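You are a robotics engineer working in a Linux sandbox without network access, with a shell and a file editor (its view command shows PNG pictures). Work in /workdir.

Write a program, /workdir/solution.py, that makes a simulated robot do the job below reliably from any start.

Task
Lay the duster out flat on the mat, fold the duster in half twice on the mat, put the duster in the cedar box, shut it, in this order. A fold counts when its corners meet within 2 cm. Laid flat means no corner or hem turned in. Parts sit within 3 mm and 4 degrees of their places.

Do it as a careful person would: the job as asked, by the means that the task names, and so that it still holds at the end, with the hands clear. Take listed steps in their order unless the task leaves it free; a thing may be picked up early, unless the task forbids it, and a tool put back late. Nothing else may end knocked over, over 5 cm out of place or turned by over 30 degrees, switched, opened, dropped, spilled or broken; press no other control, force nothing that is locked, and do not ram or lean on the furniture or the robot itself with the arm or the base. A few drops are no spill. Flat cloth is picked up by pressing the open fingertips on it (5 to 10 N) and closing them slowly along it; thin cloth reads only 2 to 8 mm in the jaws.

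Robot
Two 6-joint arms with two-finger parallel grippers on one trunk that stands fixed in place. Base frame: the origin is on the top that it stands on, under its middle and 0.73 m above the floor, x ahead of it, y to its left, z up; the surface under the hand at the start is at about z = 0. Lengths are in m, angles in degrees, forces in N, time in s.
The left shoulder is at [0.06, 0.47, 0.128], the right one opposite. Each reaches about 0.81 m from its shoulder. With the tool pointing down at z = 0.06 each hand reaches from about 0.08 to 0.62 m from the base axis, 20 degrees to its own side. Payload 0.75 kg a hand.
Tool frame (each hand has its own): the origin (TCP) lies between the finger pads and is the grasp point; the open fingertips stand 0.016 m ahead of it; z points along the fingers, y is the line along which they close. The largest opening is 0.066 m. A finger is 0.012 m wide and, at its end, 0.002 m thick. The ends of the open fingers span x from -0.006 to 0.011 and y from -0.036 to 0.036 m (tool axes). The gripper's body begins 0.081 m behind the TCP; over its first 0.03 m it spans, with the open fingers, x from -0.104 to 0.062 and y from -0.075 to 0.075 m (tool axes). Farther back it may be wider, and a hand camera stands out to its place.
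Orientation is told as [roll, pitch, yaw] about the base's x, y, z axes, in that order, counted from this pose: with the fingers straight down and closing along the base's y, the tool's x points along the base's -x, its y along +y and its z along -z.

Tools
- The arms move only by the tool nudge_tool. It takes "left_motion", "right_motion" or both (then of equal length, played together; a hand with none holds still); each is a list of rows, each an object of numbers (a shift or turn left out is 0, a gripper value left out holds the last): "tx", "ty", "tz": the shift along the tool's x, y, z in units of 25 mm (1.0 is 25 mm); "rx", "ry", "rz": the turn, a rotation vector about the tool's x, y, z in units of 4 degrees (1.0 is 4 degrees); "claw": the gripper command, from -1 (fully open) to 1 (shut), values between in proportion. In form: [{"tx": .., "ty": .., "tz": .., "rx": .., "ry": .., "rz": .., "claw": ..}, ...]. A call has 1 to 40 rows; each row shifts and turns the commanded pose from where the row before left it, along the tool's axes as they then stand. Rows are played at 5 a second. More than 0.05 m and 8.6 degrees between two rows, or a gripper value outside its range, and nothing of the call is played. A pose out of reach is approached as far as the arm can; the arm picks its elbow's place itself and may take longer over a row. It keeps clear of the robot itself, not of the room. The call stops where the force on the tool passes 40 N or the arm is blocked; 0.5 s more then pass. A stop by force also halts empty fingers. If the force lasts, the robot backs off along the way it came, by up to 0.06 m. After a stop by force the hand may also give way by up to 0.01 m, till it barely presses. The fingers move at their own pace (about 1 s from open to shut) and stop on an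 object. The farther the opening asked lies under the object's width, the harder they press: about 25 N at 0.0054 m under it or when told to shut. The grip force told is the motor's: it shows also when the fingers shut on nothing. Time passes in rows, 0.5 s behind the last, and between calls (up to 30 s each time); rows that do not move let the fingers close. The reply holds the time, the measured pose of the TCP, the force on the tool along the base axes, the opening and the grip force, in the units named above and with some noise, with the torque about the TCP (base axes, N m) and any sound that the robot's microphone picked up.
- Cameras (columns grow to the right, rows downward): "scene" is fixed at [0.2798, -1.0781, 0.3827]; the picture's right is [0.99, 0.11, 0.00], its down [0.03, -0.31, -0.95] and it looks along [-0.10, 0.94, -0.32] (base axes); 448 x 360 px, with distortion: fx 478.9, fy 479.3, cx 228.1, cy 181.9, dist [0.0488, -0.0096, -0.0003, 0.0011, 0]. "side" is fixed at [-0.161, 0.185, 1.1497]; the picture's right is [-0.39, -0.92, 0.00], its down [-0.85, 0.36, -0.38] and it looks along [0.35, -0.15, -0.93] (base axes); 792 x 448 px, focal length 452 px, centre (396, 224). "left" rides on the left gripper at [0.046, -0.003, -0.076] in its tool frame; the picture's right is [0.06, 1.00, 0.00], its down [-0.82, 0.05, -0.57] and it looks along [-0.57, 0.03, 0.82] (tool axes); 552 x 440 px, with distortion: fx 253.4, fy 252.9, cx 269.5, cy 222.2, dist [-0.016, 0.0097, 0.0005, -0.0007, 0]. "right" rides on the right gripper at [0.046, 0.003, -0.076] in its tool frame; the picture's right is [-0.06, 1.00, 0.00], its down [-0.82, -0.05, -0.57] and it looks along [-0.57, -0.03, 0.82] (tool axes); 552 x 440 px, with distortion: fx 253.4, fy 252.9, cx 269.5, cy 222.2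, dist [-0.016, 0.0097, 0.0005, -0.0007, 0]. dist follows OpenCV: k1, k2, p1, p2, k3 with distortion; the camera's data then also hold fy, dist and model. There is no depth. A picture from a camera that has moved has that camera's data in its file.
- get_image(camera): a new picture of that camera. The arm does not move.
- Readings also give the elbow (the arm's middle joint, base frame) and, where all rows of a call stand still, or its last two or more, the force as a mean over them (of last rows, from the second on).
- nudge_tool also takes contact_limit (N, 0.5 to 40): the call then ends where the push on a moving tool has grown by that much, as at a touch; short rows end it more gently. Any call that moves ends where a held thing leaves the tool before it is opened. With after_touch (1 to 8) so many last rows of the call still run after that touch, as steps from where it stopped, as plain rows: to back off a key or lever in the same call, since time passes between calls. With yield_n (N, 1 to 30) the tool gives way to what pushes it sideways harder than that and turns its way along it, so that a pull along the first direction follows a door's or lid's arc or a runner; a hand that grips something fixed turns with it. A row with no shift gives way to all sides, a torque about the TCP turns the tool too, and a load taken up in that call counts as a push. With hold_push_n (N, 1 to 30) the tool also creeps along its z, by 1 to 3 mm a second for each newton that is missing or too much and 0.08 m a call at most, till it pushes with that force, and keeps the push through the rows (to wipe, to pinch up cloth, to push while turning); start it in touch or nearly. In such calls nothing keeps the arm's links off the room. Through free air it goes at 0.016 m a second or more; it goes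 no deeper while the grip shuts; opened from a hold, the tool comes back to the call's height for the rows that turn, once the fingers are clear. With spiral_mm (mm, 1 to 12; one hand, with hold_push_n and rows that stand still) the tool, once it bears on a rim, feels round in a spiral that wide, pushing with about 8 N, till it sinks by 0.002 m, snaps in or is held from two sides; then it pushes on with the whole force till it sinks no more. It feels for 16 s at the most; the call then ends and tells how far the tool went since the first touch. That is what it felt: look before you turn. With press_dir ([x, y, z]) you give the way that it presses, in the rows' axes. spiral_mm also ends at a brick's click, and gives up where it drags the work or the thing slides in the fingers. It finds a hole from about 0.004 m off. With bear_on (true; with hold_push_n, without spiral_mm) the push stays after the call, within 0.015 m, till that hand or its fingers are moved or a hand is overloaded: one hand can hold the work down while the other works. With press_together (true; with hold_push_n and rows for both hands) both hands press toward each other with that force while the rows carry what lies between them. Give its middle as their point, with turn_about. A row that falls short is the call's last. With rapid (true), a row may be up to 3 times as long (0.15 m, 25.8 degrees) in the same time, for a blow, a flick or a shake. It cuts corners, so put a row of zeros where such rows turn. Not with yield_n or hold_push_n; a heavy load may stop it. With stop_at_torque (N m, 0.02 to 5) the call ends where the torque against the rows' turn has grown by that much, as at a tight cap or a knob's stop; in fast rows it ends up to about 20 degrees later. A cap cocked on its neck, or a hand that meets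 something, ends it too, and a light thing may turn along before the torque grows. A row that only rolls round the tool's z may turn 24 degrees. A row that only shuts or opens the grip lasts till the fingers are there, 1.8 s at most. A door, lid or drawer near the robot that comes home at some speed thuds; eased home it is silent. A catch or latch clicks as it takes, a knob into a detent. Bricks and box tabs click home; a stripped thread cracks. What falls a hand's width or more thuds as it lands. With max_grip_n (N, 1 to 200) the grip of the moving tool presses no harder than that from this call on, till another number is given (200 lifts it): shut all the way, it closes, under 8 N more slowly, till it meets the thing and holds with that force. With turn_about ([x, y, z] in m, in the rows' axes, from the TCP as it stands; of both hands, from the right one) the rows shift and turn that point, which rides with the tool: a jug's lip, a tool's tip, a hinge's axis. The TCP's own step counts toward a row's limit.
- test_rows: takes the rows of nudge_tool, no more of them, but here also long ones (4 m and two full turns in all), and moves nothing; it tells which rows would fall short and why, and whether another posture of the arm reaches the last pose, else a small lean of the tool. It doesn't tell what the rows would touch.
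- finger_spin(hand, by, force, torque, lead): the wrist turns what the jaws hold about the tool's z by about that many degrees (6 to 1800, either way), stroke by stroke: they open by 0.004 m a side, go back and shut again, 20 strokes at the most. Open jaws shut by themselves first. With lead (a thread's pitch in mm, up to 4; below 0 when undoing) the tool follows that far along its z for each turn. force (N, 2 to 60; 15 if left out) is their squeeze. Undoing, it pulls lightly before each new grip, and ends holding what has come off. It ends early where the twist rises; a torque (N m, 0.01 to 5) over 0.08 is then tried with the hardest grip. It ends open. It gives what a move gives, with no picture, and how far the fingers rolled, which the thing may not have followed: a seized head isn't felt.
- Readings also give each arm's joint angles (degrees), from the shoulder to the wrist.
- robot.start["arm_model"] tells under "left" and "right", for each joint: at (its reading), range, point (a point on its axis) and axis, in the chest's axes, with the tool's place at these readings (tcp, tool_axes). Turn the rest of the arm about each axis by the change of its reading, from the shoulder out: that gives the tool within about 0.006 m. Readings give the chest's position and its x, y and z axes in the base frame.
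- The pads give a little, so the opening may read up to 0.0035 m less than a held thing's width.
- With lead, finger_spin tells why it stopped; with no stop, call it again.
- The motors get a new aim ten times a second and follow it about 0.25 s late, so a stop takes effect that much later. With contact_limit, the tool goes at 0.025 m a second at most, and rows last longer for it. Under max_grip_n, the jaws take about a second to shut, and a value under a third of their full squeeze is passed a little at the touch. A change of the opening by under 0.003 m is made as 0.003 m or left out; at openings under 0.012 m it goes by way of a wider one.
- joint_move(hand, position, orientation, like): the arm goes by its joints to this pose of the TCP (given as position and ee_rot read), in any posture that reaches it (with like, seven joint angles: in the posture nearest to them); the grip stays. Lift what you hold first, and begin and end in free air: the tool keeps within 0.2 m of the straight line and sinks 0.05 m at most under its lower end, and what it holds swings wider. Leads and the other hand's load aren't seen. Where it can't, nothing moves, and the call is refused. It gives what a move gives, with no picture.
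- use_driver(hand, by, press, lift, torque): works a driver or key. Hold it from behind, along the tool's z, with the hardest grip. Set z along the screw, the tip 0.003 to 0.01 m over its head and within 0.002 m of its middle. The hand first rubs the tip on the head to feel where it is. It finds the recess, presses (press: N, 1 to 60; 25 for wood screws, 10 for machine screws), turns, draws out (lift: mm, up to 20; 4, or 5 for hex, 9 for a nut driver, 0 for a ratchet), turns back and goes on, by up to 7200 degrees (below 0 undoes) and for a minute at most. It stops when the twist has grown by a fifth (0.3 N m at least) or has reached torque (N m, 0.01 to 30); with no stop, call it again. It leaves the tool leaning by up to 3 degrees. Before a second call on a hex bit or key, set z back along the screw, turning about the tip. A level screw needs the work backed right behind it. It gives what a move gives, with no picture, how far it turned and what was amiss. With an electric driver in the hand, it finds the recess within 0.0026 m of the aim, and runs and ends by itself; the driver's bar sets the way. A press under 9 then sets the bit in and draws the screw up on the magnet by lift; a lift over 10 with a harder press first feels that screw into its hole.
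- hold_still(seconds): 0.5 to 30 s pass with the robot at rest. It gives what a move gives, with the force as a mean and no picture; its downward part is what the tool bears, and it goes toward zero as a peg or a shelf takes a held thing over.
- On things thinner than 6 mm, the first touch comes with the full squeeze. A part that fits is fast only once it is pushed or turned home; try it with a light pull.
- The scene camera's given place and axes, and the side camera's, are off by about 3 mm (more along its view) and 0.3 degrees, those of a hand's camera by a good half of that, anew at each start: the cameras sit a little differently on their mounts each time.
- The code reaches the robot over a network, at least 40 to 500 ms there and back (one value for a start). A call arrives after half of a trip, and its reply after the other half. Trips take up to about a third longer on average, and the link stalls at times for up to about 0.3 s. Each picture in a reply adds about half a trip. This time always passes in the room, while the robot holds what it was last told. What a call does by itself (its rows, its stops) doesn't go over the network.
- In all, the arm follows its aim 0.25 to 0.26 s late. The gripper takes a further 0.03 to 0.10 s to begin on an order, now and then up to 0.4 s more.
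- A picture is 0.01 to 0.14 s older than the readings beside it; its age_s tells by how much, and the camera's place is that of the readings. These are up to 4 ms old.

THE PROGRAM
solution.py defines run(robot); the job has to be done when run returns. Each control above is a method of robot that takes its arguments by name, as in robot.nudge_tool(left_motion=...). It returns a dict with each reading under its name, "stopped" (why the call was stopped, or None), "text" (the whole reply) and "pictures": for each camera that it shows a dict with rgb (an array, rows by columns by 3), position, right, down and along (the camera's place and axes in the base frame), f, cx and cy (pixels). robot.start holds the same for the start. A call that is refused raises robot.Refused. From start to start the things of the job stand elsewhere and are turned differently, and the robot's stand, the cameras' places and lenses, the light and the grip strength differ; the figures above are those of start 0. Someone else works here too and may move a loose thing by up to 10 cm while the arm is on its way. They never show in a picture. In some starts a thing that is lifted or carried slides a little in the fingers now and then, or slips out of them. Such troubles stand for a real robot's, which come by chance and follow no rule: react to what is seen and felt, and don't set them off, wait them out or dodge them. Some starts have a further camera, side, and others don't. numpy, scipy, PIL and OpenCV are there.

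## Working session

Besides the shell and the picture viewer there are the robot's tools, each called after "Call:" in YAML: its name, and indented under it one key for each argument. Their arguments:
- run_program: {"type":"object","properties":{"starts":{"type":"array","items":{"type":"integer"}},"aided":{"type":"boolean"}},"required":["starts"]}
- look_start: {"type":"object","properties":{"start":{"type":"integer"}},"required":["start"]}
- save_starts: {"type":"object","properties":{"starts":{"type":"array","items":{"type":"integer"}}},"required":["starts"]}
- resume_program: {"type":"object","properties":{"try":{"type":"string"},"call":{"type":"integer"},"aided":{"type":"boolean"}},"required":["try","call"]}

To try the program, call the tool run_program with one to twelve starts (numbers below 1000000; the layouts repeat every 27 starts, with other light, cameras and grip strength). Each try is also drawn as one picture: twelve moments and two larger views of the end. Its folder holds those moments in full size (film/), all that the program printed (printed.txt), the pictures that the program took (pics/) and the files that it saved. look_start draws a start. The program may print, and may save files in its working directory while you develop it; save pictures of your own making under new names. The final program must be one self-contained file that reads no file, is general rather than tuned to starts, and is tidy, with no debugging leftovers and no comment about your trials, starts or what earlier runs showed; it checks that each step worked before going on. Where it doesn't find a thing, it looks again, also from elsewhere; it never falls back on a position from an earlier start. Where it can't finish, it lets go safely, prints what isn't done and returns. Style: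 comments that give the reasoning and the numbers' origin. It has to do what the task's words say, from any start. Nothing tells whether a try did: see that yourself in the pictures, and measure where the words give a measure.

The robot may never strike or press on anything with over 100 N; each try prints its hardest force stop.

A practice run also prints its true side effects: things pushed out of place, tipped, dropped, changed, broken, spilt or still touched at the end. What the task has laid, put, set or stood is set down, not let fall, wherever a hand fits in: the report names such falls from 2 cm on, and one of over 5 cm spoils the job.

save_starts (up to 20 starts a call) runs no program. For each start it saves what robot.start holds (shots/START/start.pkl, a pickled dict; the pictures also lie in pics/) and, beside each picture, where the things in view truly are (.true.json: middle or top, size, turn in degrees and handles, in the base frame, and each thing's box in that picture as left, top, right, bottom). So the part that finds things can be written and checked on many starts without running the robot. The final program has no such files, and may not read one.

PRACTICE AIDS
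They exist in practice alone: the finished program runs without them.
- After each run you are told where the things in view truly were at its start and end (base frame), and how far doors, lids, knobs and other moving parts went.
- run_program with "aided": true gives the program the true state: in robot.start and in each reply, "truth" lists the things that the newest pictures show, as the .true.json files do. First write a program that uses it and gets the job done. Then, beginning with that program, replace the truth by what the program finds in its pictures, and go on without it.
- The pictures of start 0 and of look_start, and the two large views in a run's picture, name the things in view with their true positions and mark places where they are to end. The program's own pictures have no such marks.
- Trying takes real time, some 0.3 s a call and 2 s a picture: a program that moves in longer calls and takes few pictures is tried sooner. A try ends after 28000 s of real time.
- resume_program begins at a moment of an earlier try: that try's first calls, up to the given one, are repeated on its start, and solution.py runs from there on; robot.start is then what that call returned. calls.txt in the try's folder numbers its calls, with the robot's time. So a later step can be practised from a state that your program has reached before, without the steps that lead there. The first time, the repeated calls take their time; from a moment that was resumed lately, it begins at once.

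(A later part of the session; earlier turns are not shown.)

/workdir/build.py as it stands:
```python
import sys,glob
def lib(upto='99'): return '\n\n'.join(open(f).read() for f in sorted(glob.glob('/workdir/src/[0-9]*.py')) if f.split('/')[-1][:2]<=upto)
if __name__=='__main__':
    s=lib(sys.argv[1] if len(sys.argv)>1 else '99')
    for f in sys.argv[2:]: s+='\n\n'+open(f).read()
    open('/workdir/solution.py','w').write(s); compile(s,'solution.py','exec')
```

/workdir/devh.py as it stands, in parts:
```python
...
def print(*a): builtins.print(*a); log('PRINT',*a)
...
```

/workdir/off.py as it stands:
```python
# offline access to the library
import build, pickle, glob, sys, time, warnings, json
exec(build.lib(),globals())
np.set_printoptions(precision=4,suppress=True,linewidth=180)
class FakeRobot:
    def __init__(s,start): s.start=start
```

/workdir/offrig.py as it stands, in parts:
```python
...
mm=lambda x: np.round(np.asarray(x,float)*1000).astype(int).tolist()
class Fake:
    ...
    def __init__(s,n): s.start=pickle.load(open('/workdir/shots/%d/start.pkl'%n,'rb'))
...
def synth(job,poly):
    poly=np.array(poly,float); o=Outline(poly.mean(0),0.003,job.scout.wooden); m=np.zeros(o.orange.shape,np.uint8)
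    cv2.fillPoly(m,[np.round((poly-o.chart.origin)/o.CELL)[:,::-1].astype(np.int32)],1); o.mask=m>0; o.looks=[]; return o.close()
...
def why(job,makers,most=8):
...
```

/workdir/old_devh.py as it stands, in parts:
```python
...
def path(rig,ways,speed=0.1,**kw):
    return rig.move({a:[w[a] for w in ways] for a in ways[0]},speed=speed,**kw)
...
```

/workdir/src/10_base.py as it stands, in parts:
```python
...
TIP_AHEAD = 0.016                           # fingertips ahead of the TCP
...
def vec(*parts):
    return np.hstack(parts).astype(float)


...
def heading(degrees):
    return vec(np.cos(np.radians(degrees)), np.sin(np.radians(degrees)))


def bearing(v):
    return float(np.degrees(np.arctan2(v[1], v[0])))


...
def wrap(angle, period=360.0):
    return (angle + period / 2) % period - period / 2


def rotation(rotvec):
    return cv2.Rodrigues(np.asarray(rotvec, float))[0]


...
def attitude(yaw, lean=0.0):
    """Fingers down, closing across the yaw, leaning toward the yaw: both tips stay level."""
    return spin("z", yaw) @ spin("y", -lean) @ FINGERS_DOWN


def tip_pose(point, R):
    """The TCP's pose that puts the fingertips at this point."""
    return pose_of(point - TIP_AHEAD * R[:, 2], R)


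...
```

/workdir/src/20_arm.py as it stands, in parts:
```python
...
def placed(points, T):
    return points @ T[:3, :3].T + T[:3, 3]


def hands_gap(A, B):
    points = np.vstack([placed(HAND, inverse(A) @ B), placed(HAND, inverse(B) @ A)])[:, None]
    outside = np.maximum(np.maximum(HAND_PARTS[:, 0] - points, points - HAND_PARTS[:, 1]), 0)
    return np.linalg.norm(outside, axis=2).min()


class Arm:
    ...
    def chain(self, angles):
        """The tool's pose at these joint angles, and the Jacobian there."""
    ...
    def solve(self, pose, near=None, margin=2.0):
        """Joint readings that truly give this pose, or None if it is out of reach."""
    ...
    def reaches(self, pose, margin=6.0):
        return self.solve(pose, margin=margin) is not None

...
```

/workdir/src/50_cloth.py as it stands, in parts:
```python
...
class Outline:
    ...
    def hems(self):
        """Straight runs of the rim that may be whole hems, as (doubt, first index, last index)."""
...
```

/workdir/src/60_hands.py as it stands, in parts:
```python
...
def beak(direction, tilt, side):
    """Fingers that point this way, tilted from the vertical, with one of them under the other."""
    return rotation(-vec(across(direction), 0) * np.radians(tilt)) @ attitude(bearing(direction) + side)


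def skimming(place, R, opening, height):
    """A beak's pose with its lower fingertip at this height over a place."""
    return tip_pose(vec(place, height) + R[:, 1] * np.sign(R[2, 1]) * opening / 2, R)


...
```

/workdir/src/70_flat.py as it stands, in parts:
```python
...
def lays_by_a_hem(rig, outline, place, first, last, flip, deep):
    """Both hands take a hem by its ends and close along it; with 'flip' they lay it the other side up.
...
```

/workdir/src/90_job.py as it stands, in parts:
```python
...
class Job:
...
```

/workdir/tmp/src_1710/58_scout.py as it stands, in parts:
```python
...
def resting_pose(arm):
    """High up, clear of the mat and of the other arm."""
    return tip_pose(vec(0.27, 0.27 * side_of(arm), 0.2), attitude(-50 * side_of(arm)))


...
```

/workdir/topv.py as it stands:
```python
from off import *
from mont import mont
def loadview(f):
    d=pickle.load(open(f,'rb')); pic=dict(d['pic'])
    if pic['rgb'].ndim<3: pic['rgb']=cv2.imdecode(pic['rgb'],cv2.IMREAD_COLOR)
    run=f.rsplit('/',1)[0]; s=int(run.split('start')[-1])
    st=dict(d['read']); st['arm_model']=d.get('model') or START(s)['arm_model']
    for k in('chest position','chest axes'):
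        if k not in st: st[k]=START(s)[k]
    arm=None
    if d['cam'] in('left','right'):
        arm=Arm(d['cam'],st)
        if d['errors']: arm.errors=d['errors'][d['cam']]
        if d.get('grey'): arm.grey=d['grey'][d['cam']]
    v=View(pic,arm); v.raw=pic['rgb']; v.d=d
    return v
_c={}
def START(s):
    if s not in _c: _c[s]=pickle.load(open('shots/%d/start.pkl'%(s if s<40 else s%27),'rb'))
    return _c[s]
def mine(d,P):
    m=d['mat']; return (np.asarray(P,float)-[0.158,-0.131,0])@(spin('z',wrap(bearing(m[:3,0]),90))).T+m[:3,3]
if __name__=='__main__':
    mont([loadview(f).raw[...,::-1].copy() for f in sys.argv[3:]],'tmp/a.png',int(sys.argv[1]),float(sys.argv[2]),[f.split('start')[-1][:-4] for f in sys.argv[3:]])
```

View /workdir/tmp/a.png

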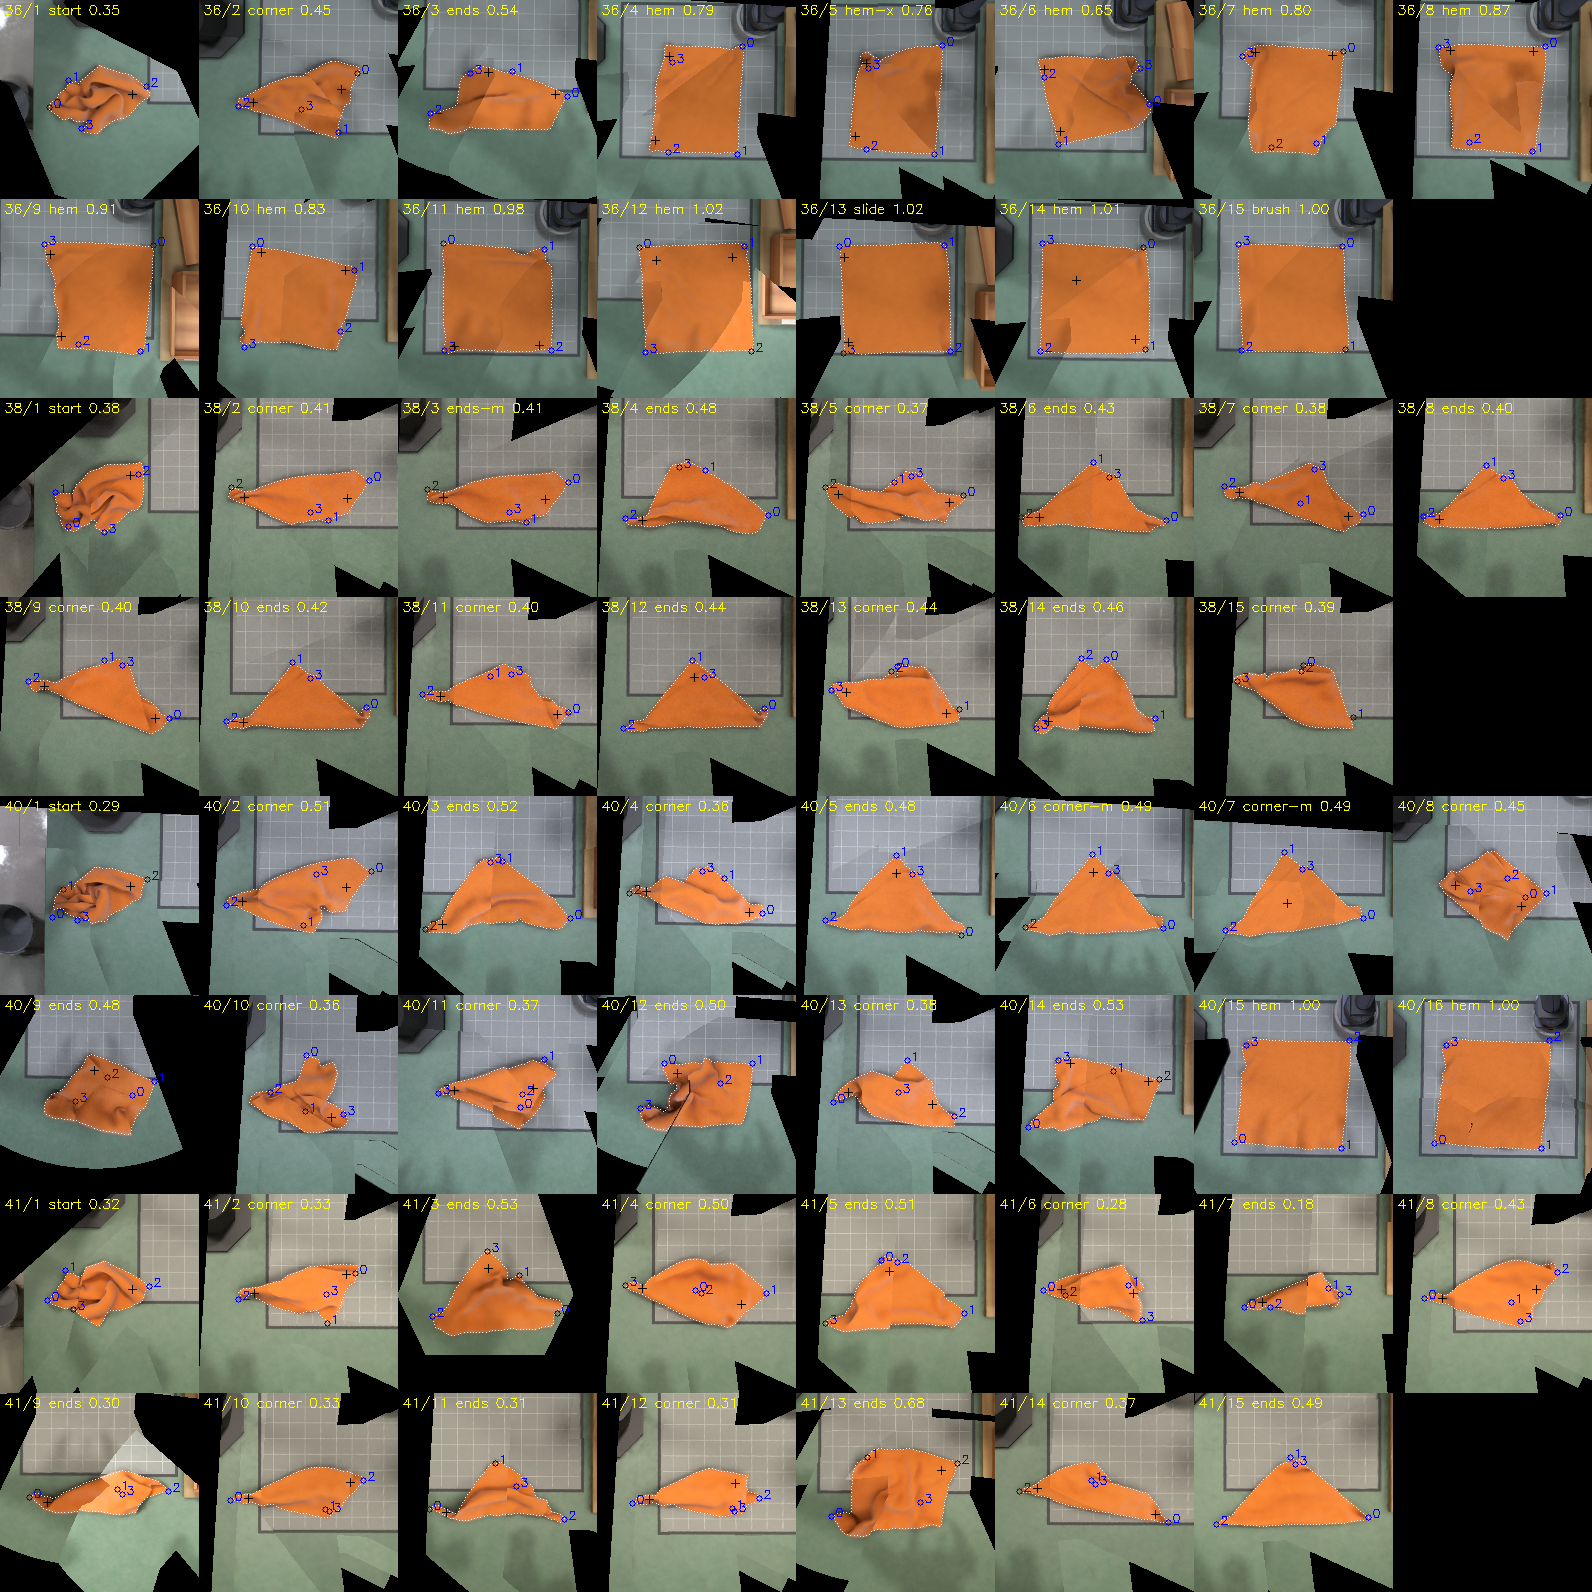

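```bash
cd /workdir && cat offrig.py; cat outv.py | head -50; ls tmp/cal3[6-9].pkl tmp/cal4*.pkl
```

```text
from off import *
np.set_printoptions(legacy='1.25')
mm=lambda x: np.round(np.asarray(x,float)*1000).astype(int).tolist()
class Fake:
    class Refused(Exception): pass
    def __init__(s,n): s.start=pickle.load(open('/workdir/shots/%d/start.pkl'%n,'rb'))
    def get_image(s,camera): return s.start
    def test_rows(s,**k): return dict(text='')
def fakejob(n=19):
    job=Job(Fake(n)); errors,mat,model,grey=pickle.load(open('/workdir/tmp/cal%d.pkl'%n,'rb')); job.scout.calibration.mat=mat
    for a in job.rig.arms:
        a.errors=errors[a.name]; a.command_angles=a.angles=a.solve(resting_pose(a)); a.command=a.read_pose=a.chain(a.angles)[0]
    return job
def synth(job,poly):
    poly=np.array(poly,float); o=Outline(poly.mean(0),0.003,job.scout.wooden); m=np.zeros(o.orange.shape,np.uint8)
    cv2.fillPoly(m,[np.round((poly-o.chart.origin)/o.CELL)[:,::-1].astype(np.int32)],1); o.mask=m>0; o.looks=[]; return o.close()
def rect(c,a,b,t=0): return [c+spin('z',t)[:2,:2]@vec(x*a/2,y*b/2) for x,y in((-1,-1),(1,-1),(1,1),(-1,1))]
def desc(p):
    if p is None: return 'NONE'
    return str([(a.name[0],mm(g.spot),round(wrap(bearing(g.R[:,1])-90)),round(np.degrees(np.arccos(min(1,-g.R[2,2]))))) for a,g in p.grips.items()])+' '+str(mm(getattr(p,'start',0)))+str(mm(getattr(p,'end',0)))
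def why(job,makers,most=8):
    rig=job.rig
    for make in itertools.islice(makers,most):
        try: p=make(); st=p.stages(rig)
        except Trouble as t: print('  trouble',t); continue
        bad=[(i,a.name[0],mm(tip_of(T))) for i,s in enumerate(st) for a,T in s.items() if not a.reaches(T,1.0)]
        pair={a:a.aim for a in rig.arms}; g=[]
        for s in st: pair={**pair,**s}; g.append(hands_gap(*pair.values()))
        print(' ',desc(p),'clear',clears(st,job.scout.wooden),'unreach',bad,'gaps',mm(g))
from topv import *
def outim(f,size=0.46,px_=256):
    o=pickle.load(open(f,'rb')); run=f.rsplit('/',1)[0]; mid=(o['rim'].min(0)+o['rim'].max(0))/2; cell=size/px_; h=o['height']
    ch=Chart(mid,size,cell); P=np.dstack([ch.places,np.full(ch.places.shape[:2],h)]); Q=np.zeros(P.shape[:2]); im=np.zeros(P.shape,np.uint8)
    for n in o['looks']:
        v=loadview('%s/look%03d.pkl'%(run,n)); q=sight_quality(P,v,v.pose,v.tool); b=q>Q; Q[b]=q[b]; im[b]=np.nan_to_num(ch.draw(v,v.raw,h))[b][:,::-1]
    px=lambda p: tuple(int(x) for x in np.round((np.asarray(p)[:2]-ch.origin)/cell)[::-1])
    for p in o['rim'][::4]:
        x,y=px(p)
        if 0<=x<im.shape[1] and 0<=y<im.shape[0]: im[y,x]=(255,255,255)
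    if o['truth'] is not None:
        for i,c in enumerate(o['truth']): cv2.circle(im,px(c),3,(255,0,0),1); cv2.putText(im,str(i),(px(c)[0]+4,px(c)[1]),0,0.4,(255,0,0),1)
    for p in o.get('marks',[]): cv2.drawMarker(im,px(p),(0,0,0),cv2.MARKER_CROSS,8,1)
    return im,'%s/%d %s %.2f'%(run.split('start')[-1],int(f[-7:-4]),o['tag'],o['open']),o,px
if __name__=='__main__':
    cols=int(sys.argv[1]); r=[outim(f,float(sys.argv[2]),1590//cols) for f in sys.argv[3:]]; mont([x[0] for x in r],'tmp/a.png',cols,1,[x[1] for x in r])
tmp/cal36.pkl
tmp/cal37.pkl
tmp/cal38.pkl
tmp/cal39.pkl
tmp/cal40.pkl
tmp/cal41.pkl
tmp/cal42.pkl
tmp/cal43.pkl
tmp/cal44.pkl
tmp/cal45.pkl
tmp/cal46.pkl
tmp/cal47.pkl
```

```bash
cd /workdir && cat off.py; cat > tmp/why1.py <<'EOF'
import sys; sys.path.insert(0,'/workdir')
from offrig import *
import offrig
def fj(n):
    job=Job(Fake(n if n<40 else n-27)); errors,mat,model,grey=pickle.load(open('/workdir/tmp/cal%d.pkl'%n,'rb')); job.scout.calibration.mat=mat
    st=dict(job.rig.robot.start); st['arm_model']=model
    for a in job.rig.arms:
        a.__init__(a.name,st)
        a.errors=errors[a.name]; a.command_angles=a.angles=a.solve(resting_pose(a)); a.command=a.read_pose=a.chain(a.angles)[0]
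    return job
def load(run,s,k):
    job=fj(s); o=pickle.load(open('/workdir/runs/%s_start%d/out%03d.pkl'%(run,s,k),'rb')); return job,synth(job,o['rim']),o
if __name__=='__main__':
  for s,k in((38,4),(38,6),(38,12),(40,3),(40,5),(41,5)):
    job,o,_=load('084',s,k)
    for d,a,b in o.hems()[:3]:
        way=bearing(o.rim[b]-o.rim[a])
        if abs(wrap(way+135))<30:
            print(s,k,round(d,1),mm(o.rim[a]),mm(o.rim[b])); why(job,lays_by_a_hem(job.rig,o,job.place,a,b,False,False),14); break
EOF
python3 tmp/why1.py 2>&1 | cut -c1-260
```

```text
# offline access to the library
import build, pickle, glob, sys, time, warnings, json
exec(build.lib(),globals())
np.set_printoptions(precision=4,suppress=True,linewidth=180)
class FakeRobot:
    def __init__(s,start): s.start=start
38 4 3.2 [391, 37] [258, -161]
  trouble the hands would meet
  trouble the hands would meet
  trouble the hands would meet
  trouble the hands would meet
  trouble the hands would meet
  trouble the hands would meet
  trouble the hands would meet
  trouble the hands would meet
  trouble the hands would meet
  trouble the hands would meet
  trouble the hands would meet
  [('l', [382, 11], -40, 35), ('r', [280, -143], 152, 35)] [451, -147][81, -147] clear False unreach [] gaps [241, 163, 115, 40, 40, 40, 23, 23, 23, 23, 21, 71, 83, 92, 75, 57, 40, 38, 36, 35]
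  [('l', [382, 11], -40, 35), ('r', [280, -143], -28, 25)] [451, -147][81, -147] clear False unreach [] gaps [268, 200, 126, 41, 41, 41, 24, 24, 24, 24, 24, 72, 85, 94, 76, 57, 39, 37, 33, 32]
  trouble the hands would meet
38 6 6.4 [418, 45] [268, -140]
  trouble the hands would meet
  trouble the hands would meet
  trouble the hands would meet
  trouble the hands would meet
  trouble the hands would meet
  trouble the hands would meet
  trouble the hands would meet
  trouble the hands would meet
  trouble the hands would meet
  trouble the hands would meet
  trouble the hands would meet
  trouble the hands would meet
  trouble the hands would meet
  trouble the hands would meet
38 12 4.1 [381, 23] [262, -167]
  trouble the hands would meet
  trouble the hands would meet
  trouble the hands would meet
  trouble the hands would meet
  trouble the hands would meet
  trouble the hands would meet
  trouble the hands would meet
  trouble the hands would meet
  trouble the hands would meet
  trouble the hands would meet
  trouble the hands would meet
  trouble the hands would meet
  trouble the hands would meet
  trouble the hands would meet
40 3 3.6 [419, 45] [265, -131]
  trouble the hands would meet
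  trouble the hands would meet
  trouble the hands would meet
  [('l', [405, 22], -51, 25), ('r', [290, -116], -39, 25)] [461, -149][91, -149] clear False unreach [] gaps [262, 185, 116, 35, 35, 35, 20, 20, 20, 20, 25, 76, 86, 97, 79, 59, 41, 38, 35, 33]
  trouble the hands would meet
  trouble the hands would meet
  [('l', [405, 22], -51, 35), ('r', [290, -116], 141, 35)] [461, -149][91, -149] clear False unreach [] gaps [231, 161, 107, 48, 48, 48, 36, 36, 36, 36, 36, 75, 85, 95, 78, 59, 42, 40, 37, 36]
  trouble the hands would meet
  trouble the hands would meet
  [('l', [405, 22], -51, 35), ('r', [290, -116], -39, 25)] [461, -149][91, -149] clear False unreach [] gaps [264, 190, 123, 49, 49, 49, 37, 37, 37, 37, 37, 76, 86, 97, 79, 59, 41, 38, 35, 33]
  trouble the hands would meet
  trouble the hands would meet
  trouble the hands would meet
  [('l', [405, 22], -51, 25), ('r', [290, -116], -39, 25)] [461, -149][106, -149] clear False unreach [] gaps [262, 185, 116, 35, 35, 35, 20, 20, 20, 20, 25, 76, 86, 97, 84, 59, 41, 38, 35, 33]
40 5 4.8 [450, 15] [265, -160]
  trouble the hands would meet
  trouble the hands would meet
  trouble the hands would meet
  trouble the hands would meet
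  trouble the hands would meet
  trouble the hands would meet
  trouble the hands would meet
  trouble the hands would meet
  trouble the hands would meet
  trouble the hands would meet
  trouble the hands would meet
  trouble the hands would meet
  trouble the hands would meet
  trouble the hands would meet
41 5 3.0 [403, 33] [260, -168]
  trouble the hands would meet
  trouble the hands would meet
  trouble the hands would meet
  trouble the hands would meet
  trouble the hands would meet
  trouble the hands would meet
  trouble the hands would meet
  trouble the hands would meet
  trouble the hands would meet
  trouble the hands would meet
  trouble the hands would meet
  trouble the hands would meet
  trouble the hands would meet
  trouble the hands would meet
```

```bash
cd /workdir && for s in 36 37 39 40 42 43 44 45 46 47; do echo == $s; grep -E "^QUAD" runs/084_start$s/log.txt | awk '$7>0.95' | cut -c1-330 | sed 's/mid \[[^]]*\] //'; done
```

```text
== 36
QUAD 11 hem t670 #338 open 0.98 sides [272, 272, 251, 274] diag [388, 367] blunt [5, 2, 8, 16] tip [105, 114, 127, 117] stray 16 true sides [256, 255, 269, 271] diag [383, 359] open 0.96 top 0.02 z[1, 13, 1, 6]
QUAD 12 hem t723 #366 open 1.02 sides [268, 273, 271, 272] diag [390, 377] blunt [1, 1, 5, 9] tip [105, 93, 110, 137] stray 6 true sides [267, 265, 269, 266] diag [387, 367] open 0.97 top 0.011 z[1, 8, 1, 10]
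QUAD 13 slide t752 #383 open 1.02 sides [273, 269, 273, 271] diag [384, 384] blunt [2, 3, 5, 9] tip [105, 105, 127, 138] stray 6 true sides [267, 270, 270, 271] diag [387, 375] open 0.99 top 0.01 z[1, 6, 1, 10]
QUAD 14 hem t813 #436 open 1.01 sides [279, 276, 262, 266] diag [388, 377] blunt [4, 5, 12, 6] tip [116, 123, 148, 96] stray 8 true sides [257, 266, 274, 255] diag [370, 374] open 0.97 top 0.016 z[6, 4, 12, 15]
QUAD 15 brush t843 #456 open 1.00 sides [272, 270, 266, 265] diag [395, 363] blunt [4, 2, 10, 0] tip [99, 114, 141, 116] stray 6 true sides [260, 263, 268, 264] diag [366, 381] open 0.96 top 0.011 z[5, 4, 11, 6]
== 37
QUAD 7 hem t311 #173 open 1.00 sides [275, 264, 264, 274] diag [376, 386] blunt [4, 8, 3, 18] tip [112, 94, 97, 126] stray 16 true sides [258, 255, 268, 272] diag [384, 361] open 0.98 top 0.015 z[1, 9, 6, 1]
QUAD 8 hem t365 #221 open 1.00 sides [267, 272, 264, 274] diag [381, 381] blunt [3, 2, 8, 14] tip [118, 102, 119, 103] stray 14 true sides [261, 269, 269, 269] diag [378, 378] open 0.97 top 0.015 z[4, 4, 1, 3]
QUAD 9 brush t395 #242 open 0.96 sides [262, 266, 260, 264] diag [351, 391] blunt [5, 5, 4, 3] tip [103, 105, 129, 101] stray 10 true sides [254, 264, 267, 272] diag [358, 389] open 0.92 top 0.009 z[3, 4, 1, 1]
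QUAD 10 hem t447 #269 open 1.01 sides [270, 270, 268, 269] diag [385, 376] blunt [6, 6, 5, 0] tip [119, 116, 95, 93] stray 5 true sides [271, 275, 265, 266] diag [379, 383] open 0.98 top 0.01 z[1, 1, 1, 5]
QUAD 11 slide t476 #289 open 1.01 sides [269, 267, 274, 271] diag [387, 376] blunt [5, 6, 4, 0] tip [109, 124, 105, 105] stray 4 true sides [273, 274, 264, 270] diag [379, 385] open 0.98 top 0.01 z[1, 1, 1, 4]
QUAD 12 slide t488 #301 open 1.02 sides [271, 269, 273, 271] diag [387, 380] blunt [5, 5, 4, 1] tip [117, 116, 110, 105] stray 4 true sides [273, 274, 264, 270] diag [379, 385] open 0.98 top 0.01 z[1, 1, 1, 4]
== 39
QUAD 8 hem t374 #221 open 0.96 sides [272, 275, 265, 254] diag [392, 361] blunt [7, 3, 5, 13] tip [111, 108, 93, 103] stray 28 true sides [230, 242, 272, 275] diag [385, 330] open 0.94 top 0.028 z[1, 5, 4, 1]
QUAD 9 hem t416 #244 open 0.99 sides [274, 258, 258, 275] diag [379, 375] blunt [7, 1, 2, 11] tip [108, 114, 107, 153] stray 11 true sides [265, 252, 269, 273] diag [384, 365] open 0.97 top 0.018 z[1, 1, 1, 12]
QUAD 10 brush t448 #266 open 0.96 sides [266, 268, 253, 262] diag [355, 386] blunt [6, 8, 1, 1] tip [113, 109, 115, 127] stray 7 true sides [256, 260, 268, 272] diag [361, 385] open 0.93 top 0.011 z[1, 1, 1, 11]
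QUAD 11 hem t528 #297 open 1.03 sides [274, 270, 272, 275] diag [381, 389] blunt [1, 4, 2, 4] tip [105, 104, 100, 124] stray 3 true sides [272, 272, 271, 276] diag [386, 385] open 0.99 top 0.011 z[1, 1, 1, 11]
QUAD 12 slide t552 #315 open 1.03 sides [276, 268, 268, 276] diag [377, 391] blunt [1, 6, 1, 4] tip [105, 108, 114, 107] stray 5 true sides [273, 274, 270, 277] diag [388, 386] open 1.0 top 0.011 z[1, 1, 1, 11]
QUAD 13 slide t564 #328 open 1.03 sides [268, 271, 273, 275] diag [377, 391] blunt [1, 3, 1, 6] tip [105, 105, 107, 136] stray 5 true sides [273, 274, 270, 277] diag [388, 386] open 1.0 top 0.011 z[1, 1, 1, 11]
== 40
QUAD 15 hem t710 #342 open 1.00 sides [264, 268, 274, 269] diag [372, 388] blunt [7, 4, 6, 6] tip [143, 115, 110, 104] stray 8 true sides [270, 274, 260, 248] diag [388, 355] open 0.97 top 0.019 z[19, 1, 1, 3]
QUAD 16 hem t725 #354 open 1.00 sides [265, 271, 272, 265] diag [365, 393] blunt [5, 5, 4, 7] tip [131, 103, 123, 94] stray 10 true sides [270, 274, 260, 248] diag [388, 355] open 0.97 top 0.019 z[19, 1, 1, 3]
== 42
QUAD 6 hem t306 #149 open 1.01 sides [269, 270, 267, 267] diag [375, 385] blunt [1, 2, 1, 2] tip [106, 105, 94, 103] stray 5 true sides [270, 269, 273, 271] diag [390, 376] open 0.99 top 0.02 z[1, 1, 20, 1]
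QUAD 7 hem t319 #158 open 1.01 sides [271, 271, 267, 268] diag [377, 384] blunt [1, 1, 3, 1] tip [115, 105, 115, 102] stray 4 true sides [270, 269, 273, 271] diag [390, 376] open 0.99 top 0.02 z[1, 1, 20, 1]
== 43
QUAD 4 hem t200 #117 open 1.03 sides [274, 271, 268, 274] diag [381, 388] blunt [4, 1, 1, 5] tip [125, 106, 95, 126] stray 4 true sides [272, 272, 272, 269] diag [386, 382] open 1.0 top 0.013 z[10, 10, 1, 1]
QUAD 5 slide t225 #135 open 1.03 sides [272, 267, 273, 274] diag [381, 387] blunt [2, 1, 2, 4] tip [106, 105, 102, 129] stray 3 true sides [277, 271, 271, 269] diag [387, 383] open 1.0 top 0.013 z[10, 11, 1, 1]
QUAD 6 slide t235 #149 open 1.03 sides [270, 270, 275, 274] diag [382, 388] blunt [4, 2, 3, 5] tip [125, 95, 105, 117] stray 3 true sides [277, 271, 271, 269] diag [387, 383] open 1.0 top 0.013 z[10, 11, 1, 1]
== 44
QUAD 4 hem t167 #105 open 1.01 sides [274, 266, 267, 273] diag [376, 388] blunt [5, 3, 0, 1] tip [117, 105, 105, 114] stray 3 true sides [273, 272, 273, 274] diag [393, 380] open 0.99 top 0.009 z[8, 9, 2, 1]
QUAD 5 hem t178 #117 open 1.02 sides [274, 269, 268, 274] diag [379, 388] blunt [4, 4, 0, 0] tip [106, 105, 98, 105] stray 3 true sides [273, 272, 273, 274] diag [393, 380] open 0.99 top 0.009 z[8, 9, 2, 1]
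== 45
QUAD 6 hem t261 #146 open 1.02 sides [269, 267, 272, 274] diag [378, 386] blunt [1, 4, 2, 5] tip [105, 117, 105, 115] stray 3 true sides [274, 270, 271, 271] diag [385, 383] open 0.98 top 0.009 z[2, 1, 2, 2]
QUAD 7 slide t287 #164 open 1.02 sides [267, 269, 276, 273] diag [382, 386] blunt [1, 3, 4, 3] tip [106, 114, 105, 106] stray 3 true sides [275, 271, 272, 272] diag [386, 385] open 0.99 top 0.009 z[2, 1, 2, 1]
QUAD 8 slide t299 #178 open 1.03 sides [269, 268, 276, 275] diag [383, 386] blunt [1, 2, 4, 3] tip [106, 105, 111, 117] stray 3 true sides [275, 271, 272, 272] diag [386, 385] open 0.99 top 0.009 z[2, 1, 2, 1]
== 46
QUAD 10 hem t482 #251 open 1.00 sides [275, 266, 261, 274] diag [382, 378] blunt [6, 10, 4, 2] tip [117, 117, 95, 114] stray 7 true sides [272, 261, 274, 270] diag [383, 378] open 0.97 top 0.012 z[3, 1, 2, 1]
QUAD 11 brush t515 #273 open 1.00 sides [273, 267, 263, 272] diag [383, 377] blunt [6, 8, 5, 1] tip [117, 114, 110, 93] stray 6 true sides [272, 261, 274, 270] diag [383, 378] open 0.97 top 0.011 z[3, 1, 2, 1]
QUAD 12 brush t528 #285 open 1.01 sides [273, 268, 264, 273] diag [385, 377] blunt [6, 6, 5, 1] tip [116, 110, 104, 94] stray 5 true sides [272, 261, 274, 270] diag [383, 378] open 0.97 top 0.011 z[3, 1, 2, 1]
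== 47
QUAD 5 hem t218 #126 open 1.02 sides [268, 270, 275, 271] diag [376, 389] blunt [4, 1, 3, 1] tip [115, 103, 105, 105] stray 3 true sides [273, 275, 271, 272] diag [394, 378] open 0.99 top 0.01 z[2, 4, 2, 1]
QUAD 6 hem t230 #138 open 1.02 sides [270, 269, 273, 272] diag [378, 389] blunt [4, 2, 2, 0] tip [106, 93, 105, 105] stray 4 true sides [273, 275, 271, 272] diag [394, 378] open 0.99 top 0.01 z[2, 4, 2, 1]
```

```bash
cd /workdir && cat > tmp/fing.py <<'EOF'
import sys; sys.path.insert(0,'/workdir'); sys.path.insert(0,'/workdir/tmp')
from why1 import *
from scipy.spatial import cKDTree
def finger(op,sign):
    P=[]
    for back in np.arange(0,0.08,0.002):
        for x in np.linspace(-0.002-0.2*back,0.010+0.32*back,7):
            for t in np.linspace(0,0.002+0.35*back,4): P.append((x,sign*(op/2+t),TIP_AHEAD-back))
    return np.array(P)
def fingers(T,op): return placed(np.vstack([finger(op,1),finger(op,-1)]),T)
def gap(A,a,B,b): return cKDTree(fingers(A,a)).query(fingers(B,b))[0].min()
if __name__=='__main__':
    job=fj(43); rig=job.rig; L,R=rig.arms
    tilt=lambda d: rotation(-vec(1,0,0)*np.radians(d))
    far,cr=0.345,-0.042
    for dL,tl,lean in((0.035,25,36),(0.05,25,36),(0.05,35,36),(0.06,25,36)):
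        A=tip_pose(vec(far-dL,cr-0.027,0.028),tilt(tl)@attitude(0,lean))
        print('dL',dL,'tilt',tl,'reach',L.reaches(A))
        for yaw,ti in((150,50),(165,50),(180,50),(150,60),(165,60),(150,40)):
            Rr=beak(heading(yaw),ti,-90); row=[]
            for op in(0.06,0.045,0.035):
                for ent,dep in((0.035,0.028),(0.035,0.012),(0.045,0.016)):
                    P=[vec(far+0.014,cr-ent),vec(far-dep,cr-ent),vec(far-0.028,cr-0.118)]
                    Ts=[skimming(P[0]+(P[1]-P[0])*s,Rr,op,0.007) for s in(0,0.5,1)]+[skimming(P[1]+(P[2]-P[1])*s,Rr,op,0.007) for s in(0.1,0.2,0.4,1)]
                    row.append('%3d/%3d'%(1000*min(gap(A,0.002,T,op) for T in Ts),1000*min(hands_gap(A,T) for T in Ts)))
                row.append('|')
            print('  yaw',yaw,'tilt',ti,' '.join(row),'reach',[R.reaches(T,3) for T in (Ts[0],Ts[2],Ts[-1])],np.round(np.degrees(R.solve(Ts[0],margin=-20))) if R.solve(Ts[0],margin=-20) is not None else None)
    print(np.degrees(R.limits).T)
EOF
python3 tmp/fing.py
```

```text
dL 0.035 tilt 25 reach True
  yaw 150 tilt 50   0/ 12   0/ 25   0/ 26 |   0/ 19   0/ 31   0/ 32 |   0/ 24   0/ 36   2/ 37 | reach [True, True, True] [ 35.  47.  67.  45.  92. -34.]
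  yaw 165 tilt 50   0/ 12   0/ 22   3/ 23 |   0/ 20   0/ 29   5/ 30 |   0/ 25   0/ 34   7/ 35 | reach [True, True, True] [ 38.  55.  52.  40. 105. -38.]
  yaw 180 tilt 50   0/  4   3/ 13  12/ 14 |   1/ 11   4/ 20  12/ 21 |   0/ 15   4/ 25  12/ 26 | reach [True, True, True] [ 40.  66.  31.  36. 121. -41.]
  yaw 150 tilt 60   0/ 35   2/ 49   4/ 50 |   0/ 41   4/ 54   6/ 55 |   0/ 45   6/ 58   7/ 59 | reach [True, True, True] [ 33.  52.  64.  52.  98. -35.]
  yaw 165 tilt 60   0/ 30   4/ 40   8/ 41 |   0/ 37   5/ 47   9/ 48 |   0/ 42   6/ 52  10/ 53 | reach [True, True, True] [ 36.  62.  43.  48. 114. -35.]
  yaw 150 tilt 40   0/  0   0/  6   0/  6 |   0/  2   0/ 13   0/ 14 |   0/  7   0/ 18   0/ 19 | reach [True, True, True] [ 38.  43.  71.  38.  85. -31.]
dL 0.05 tilt 25 reach True
  yaw 150 tilt 50   0/ 24   6/ 39   5/ 39 |   0/ 30   9/ 45  10/ 45 |   0/ 35  12/ 49  13/ 49 | reach [True, True, True] [ 35.  47.  67.  45.  92. -34.]
  yaw 165 tilt 50   0/ 21   6/ 31   6/ 32 |   0/ 29  10/ 38  10/ 39 |   0/ 34  13/ 43  13/ 44 | reach [True, True, True] [ 38.  55.  52.  40. 105. -38.]
  yaw 180 tilt 50   3/ 12   8/ 22  15/ 23 |   3/ 19  11/ 29  16/ 30 |   3/ 24  14/ 34  16/ 35 | reach [True, True, True] [ 40.  66.  31.  36. 121. -41.]
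  yaw 150 tilt 60   1/ 48  16/ 59  16/ 61 |   3/ 53  17/ 66  18/ 67 |   5/ 57  18/ 71  19/ 71 | reach [True, True, True] [ 33.  52.  64.  52.  98. -35.]
  yaw 165 tilt 60   3/ 39  17/ 49  16/ 50 |   4/ 46  18/ 56  18/ 57 |   5/ 51  20/ 61  19/ 61 | reach [True, True, True] [ 36.  62.  43.  48. 114. -35.]
  yaw 150 tilt 40   0/  5   0/ 17   0/ 16 |   0/ 12   3/ 24   2/ 24 |   0/ 17   6/ 29   7/ 29 | reach [True, True, True] [ 38.  43.  71.  38.  85. -31.]
dL 0.05 tilt 35 reach True
  yaw 150 tilt 50   0/ 35   6/ 46   7/ 50 |   0/ 41   9/ 53  10/ 56 |   0/ 46  12/ 57  13/ 60 | reach [True, True, True] [ 35.  47.  67.  45.  92. -34.]
  yaw 165 tilt 50   0/ 27   7/ 36  10/ 41 |   0/ 33  11/ 42  11/ 47 |   0/ 37  13/ 47  13/ 51 | reach [True, True, True] [ 38.  55.  52.  40. 105. -38.]
  yaw 180 tilt 50   7/ 18  11/ 27  19/ 33 |   5/ 23  12/ 33  17/ 37 |   4/ 27  14/ 37  17/ 41 | reach [True, True, True] [ 40.  66.  31.  36. 121. -41.]
  yaw 150 tilt 60   4/ 59  17/ 68  18/ 73 |   5/ 64  17/ 74  19/ 78 |   5/ 68  18/ 78  19/ 82 | reach [True, True, True] [ 33.  52.  64.  52.  98. -35.]
  yaw 165 tilt 60   5/ 45  18/ 54  19/ 59 |   5/ 51  19/ 60  19/ 65 |   6/ 55  20/ 65  19/ 68 | reach [True, True, True] [ 36.  62.  43.  48. 114. -35.]
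  yaw 150 tilt 40   0/ 14   0/ 26   0/ 27 |   0/ 22   3/ 33   3/ 35 |   0/ 27   6/ 38   7/ 39 | reach [True, True, True] [ 38.  43.  71.  38.  85. -31.]
dL 0.06 tilt 25 reach True
  yaw 150 tilt 50   1/ 33  15/ 45  13/ 47 |   4/ 39  19/ 53  18/ 53 |   6/ 43  21/ 58  21/ 57 | reach [True, True, True] [ 35.  47.  67.  45.  92. -34.]
  yaw 165 tilt 50   1/ 27  15/ 37  14/ 38 |   5/ 35  19/ 44  18/ 45 |   8/ 39  23/ 49  21/ 50 | reach [True, True, True] [ 38.  55.  52.  40. 105. -38.]
  yaw 180 tilt 50   5/ 18  16/ 28  19/ 29 |   6/ 25  20/ 35  21/ 36 |   8/ 30  23/ 40  23/ 41 | reach [True, True, True] [ 40.  66.  31.  36. 121. -41.]
  yaw 150 tilt 60  10/ 55  25/ 66  24/ 68 |  12/ 62  26/ 73  26/ 74 |  13/ 65  27/ 77  27/ 79 | reach [True, True, True] [ 33.  52.  64.  52.  98. -35.]
  yaw 165 tilt 60  12/ 45  26/ 56  25/ 56 |  13/ 52  27/ 63  26/ 63 |  14/ 57  29/ 68  28/ 68 | reach [True, True, True] [ 36.  62.  43.  48. 114. -35.]
  yaw 150 tilt 40   0/ 12   5/ 26   3/ 25 |   0/ 19  11/ 33  10/ 32 |   0/ 24  16/ 38  16/ 36 | reach [True, True, True] [ 38.  43.  71.  38.  85. -31.]
[[-175. -104.    2. -175. -105. -175.]
 [ 175.   70.  178.  175.  126.  175.]]
```

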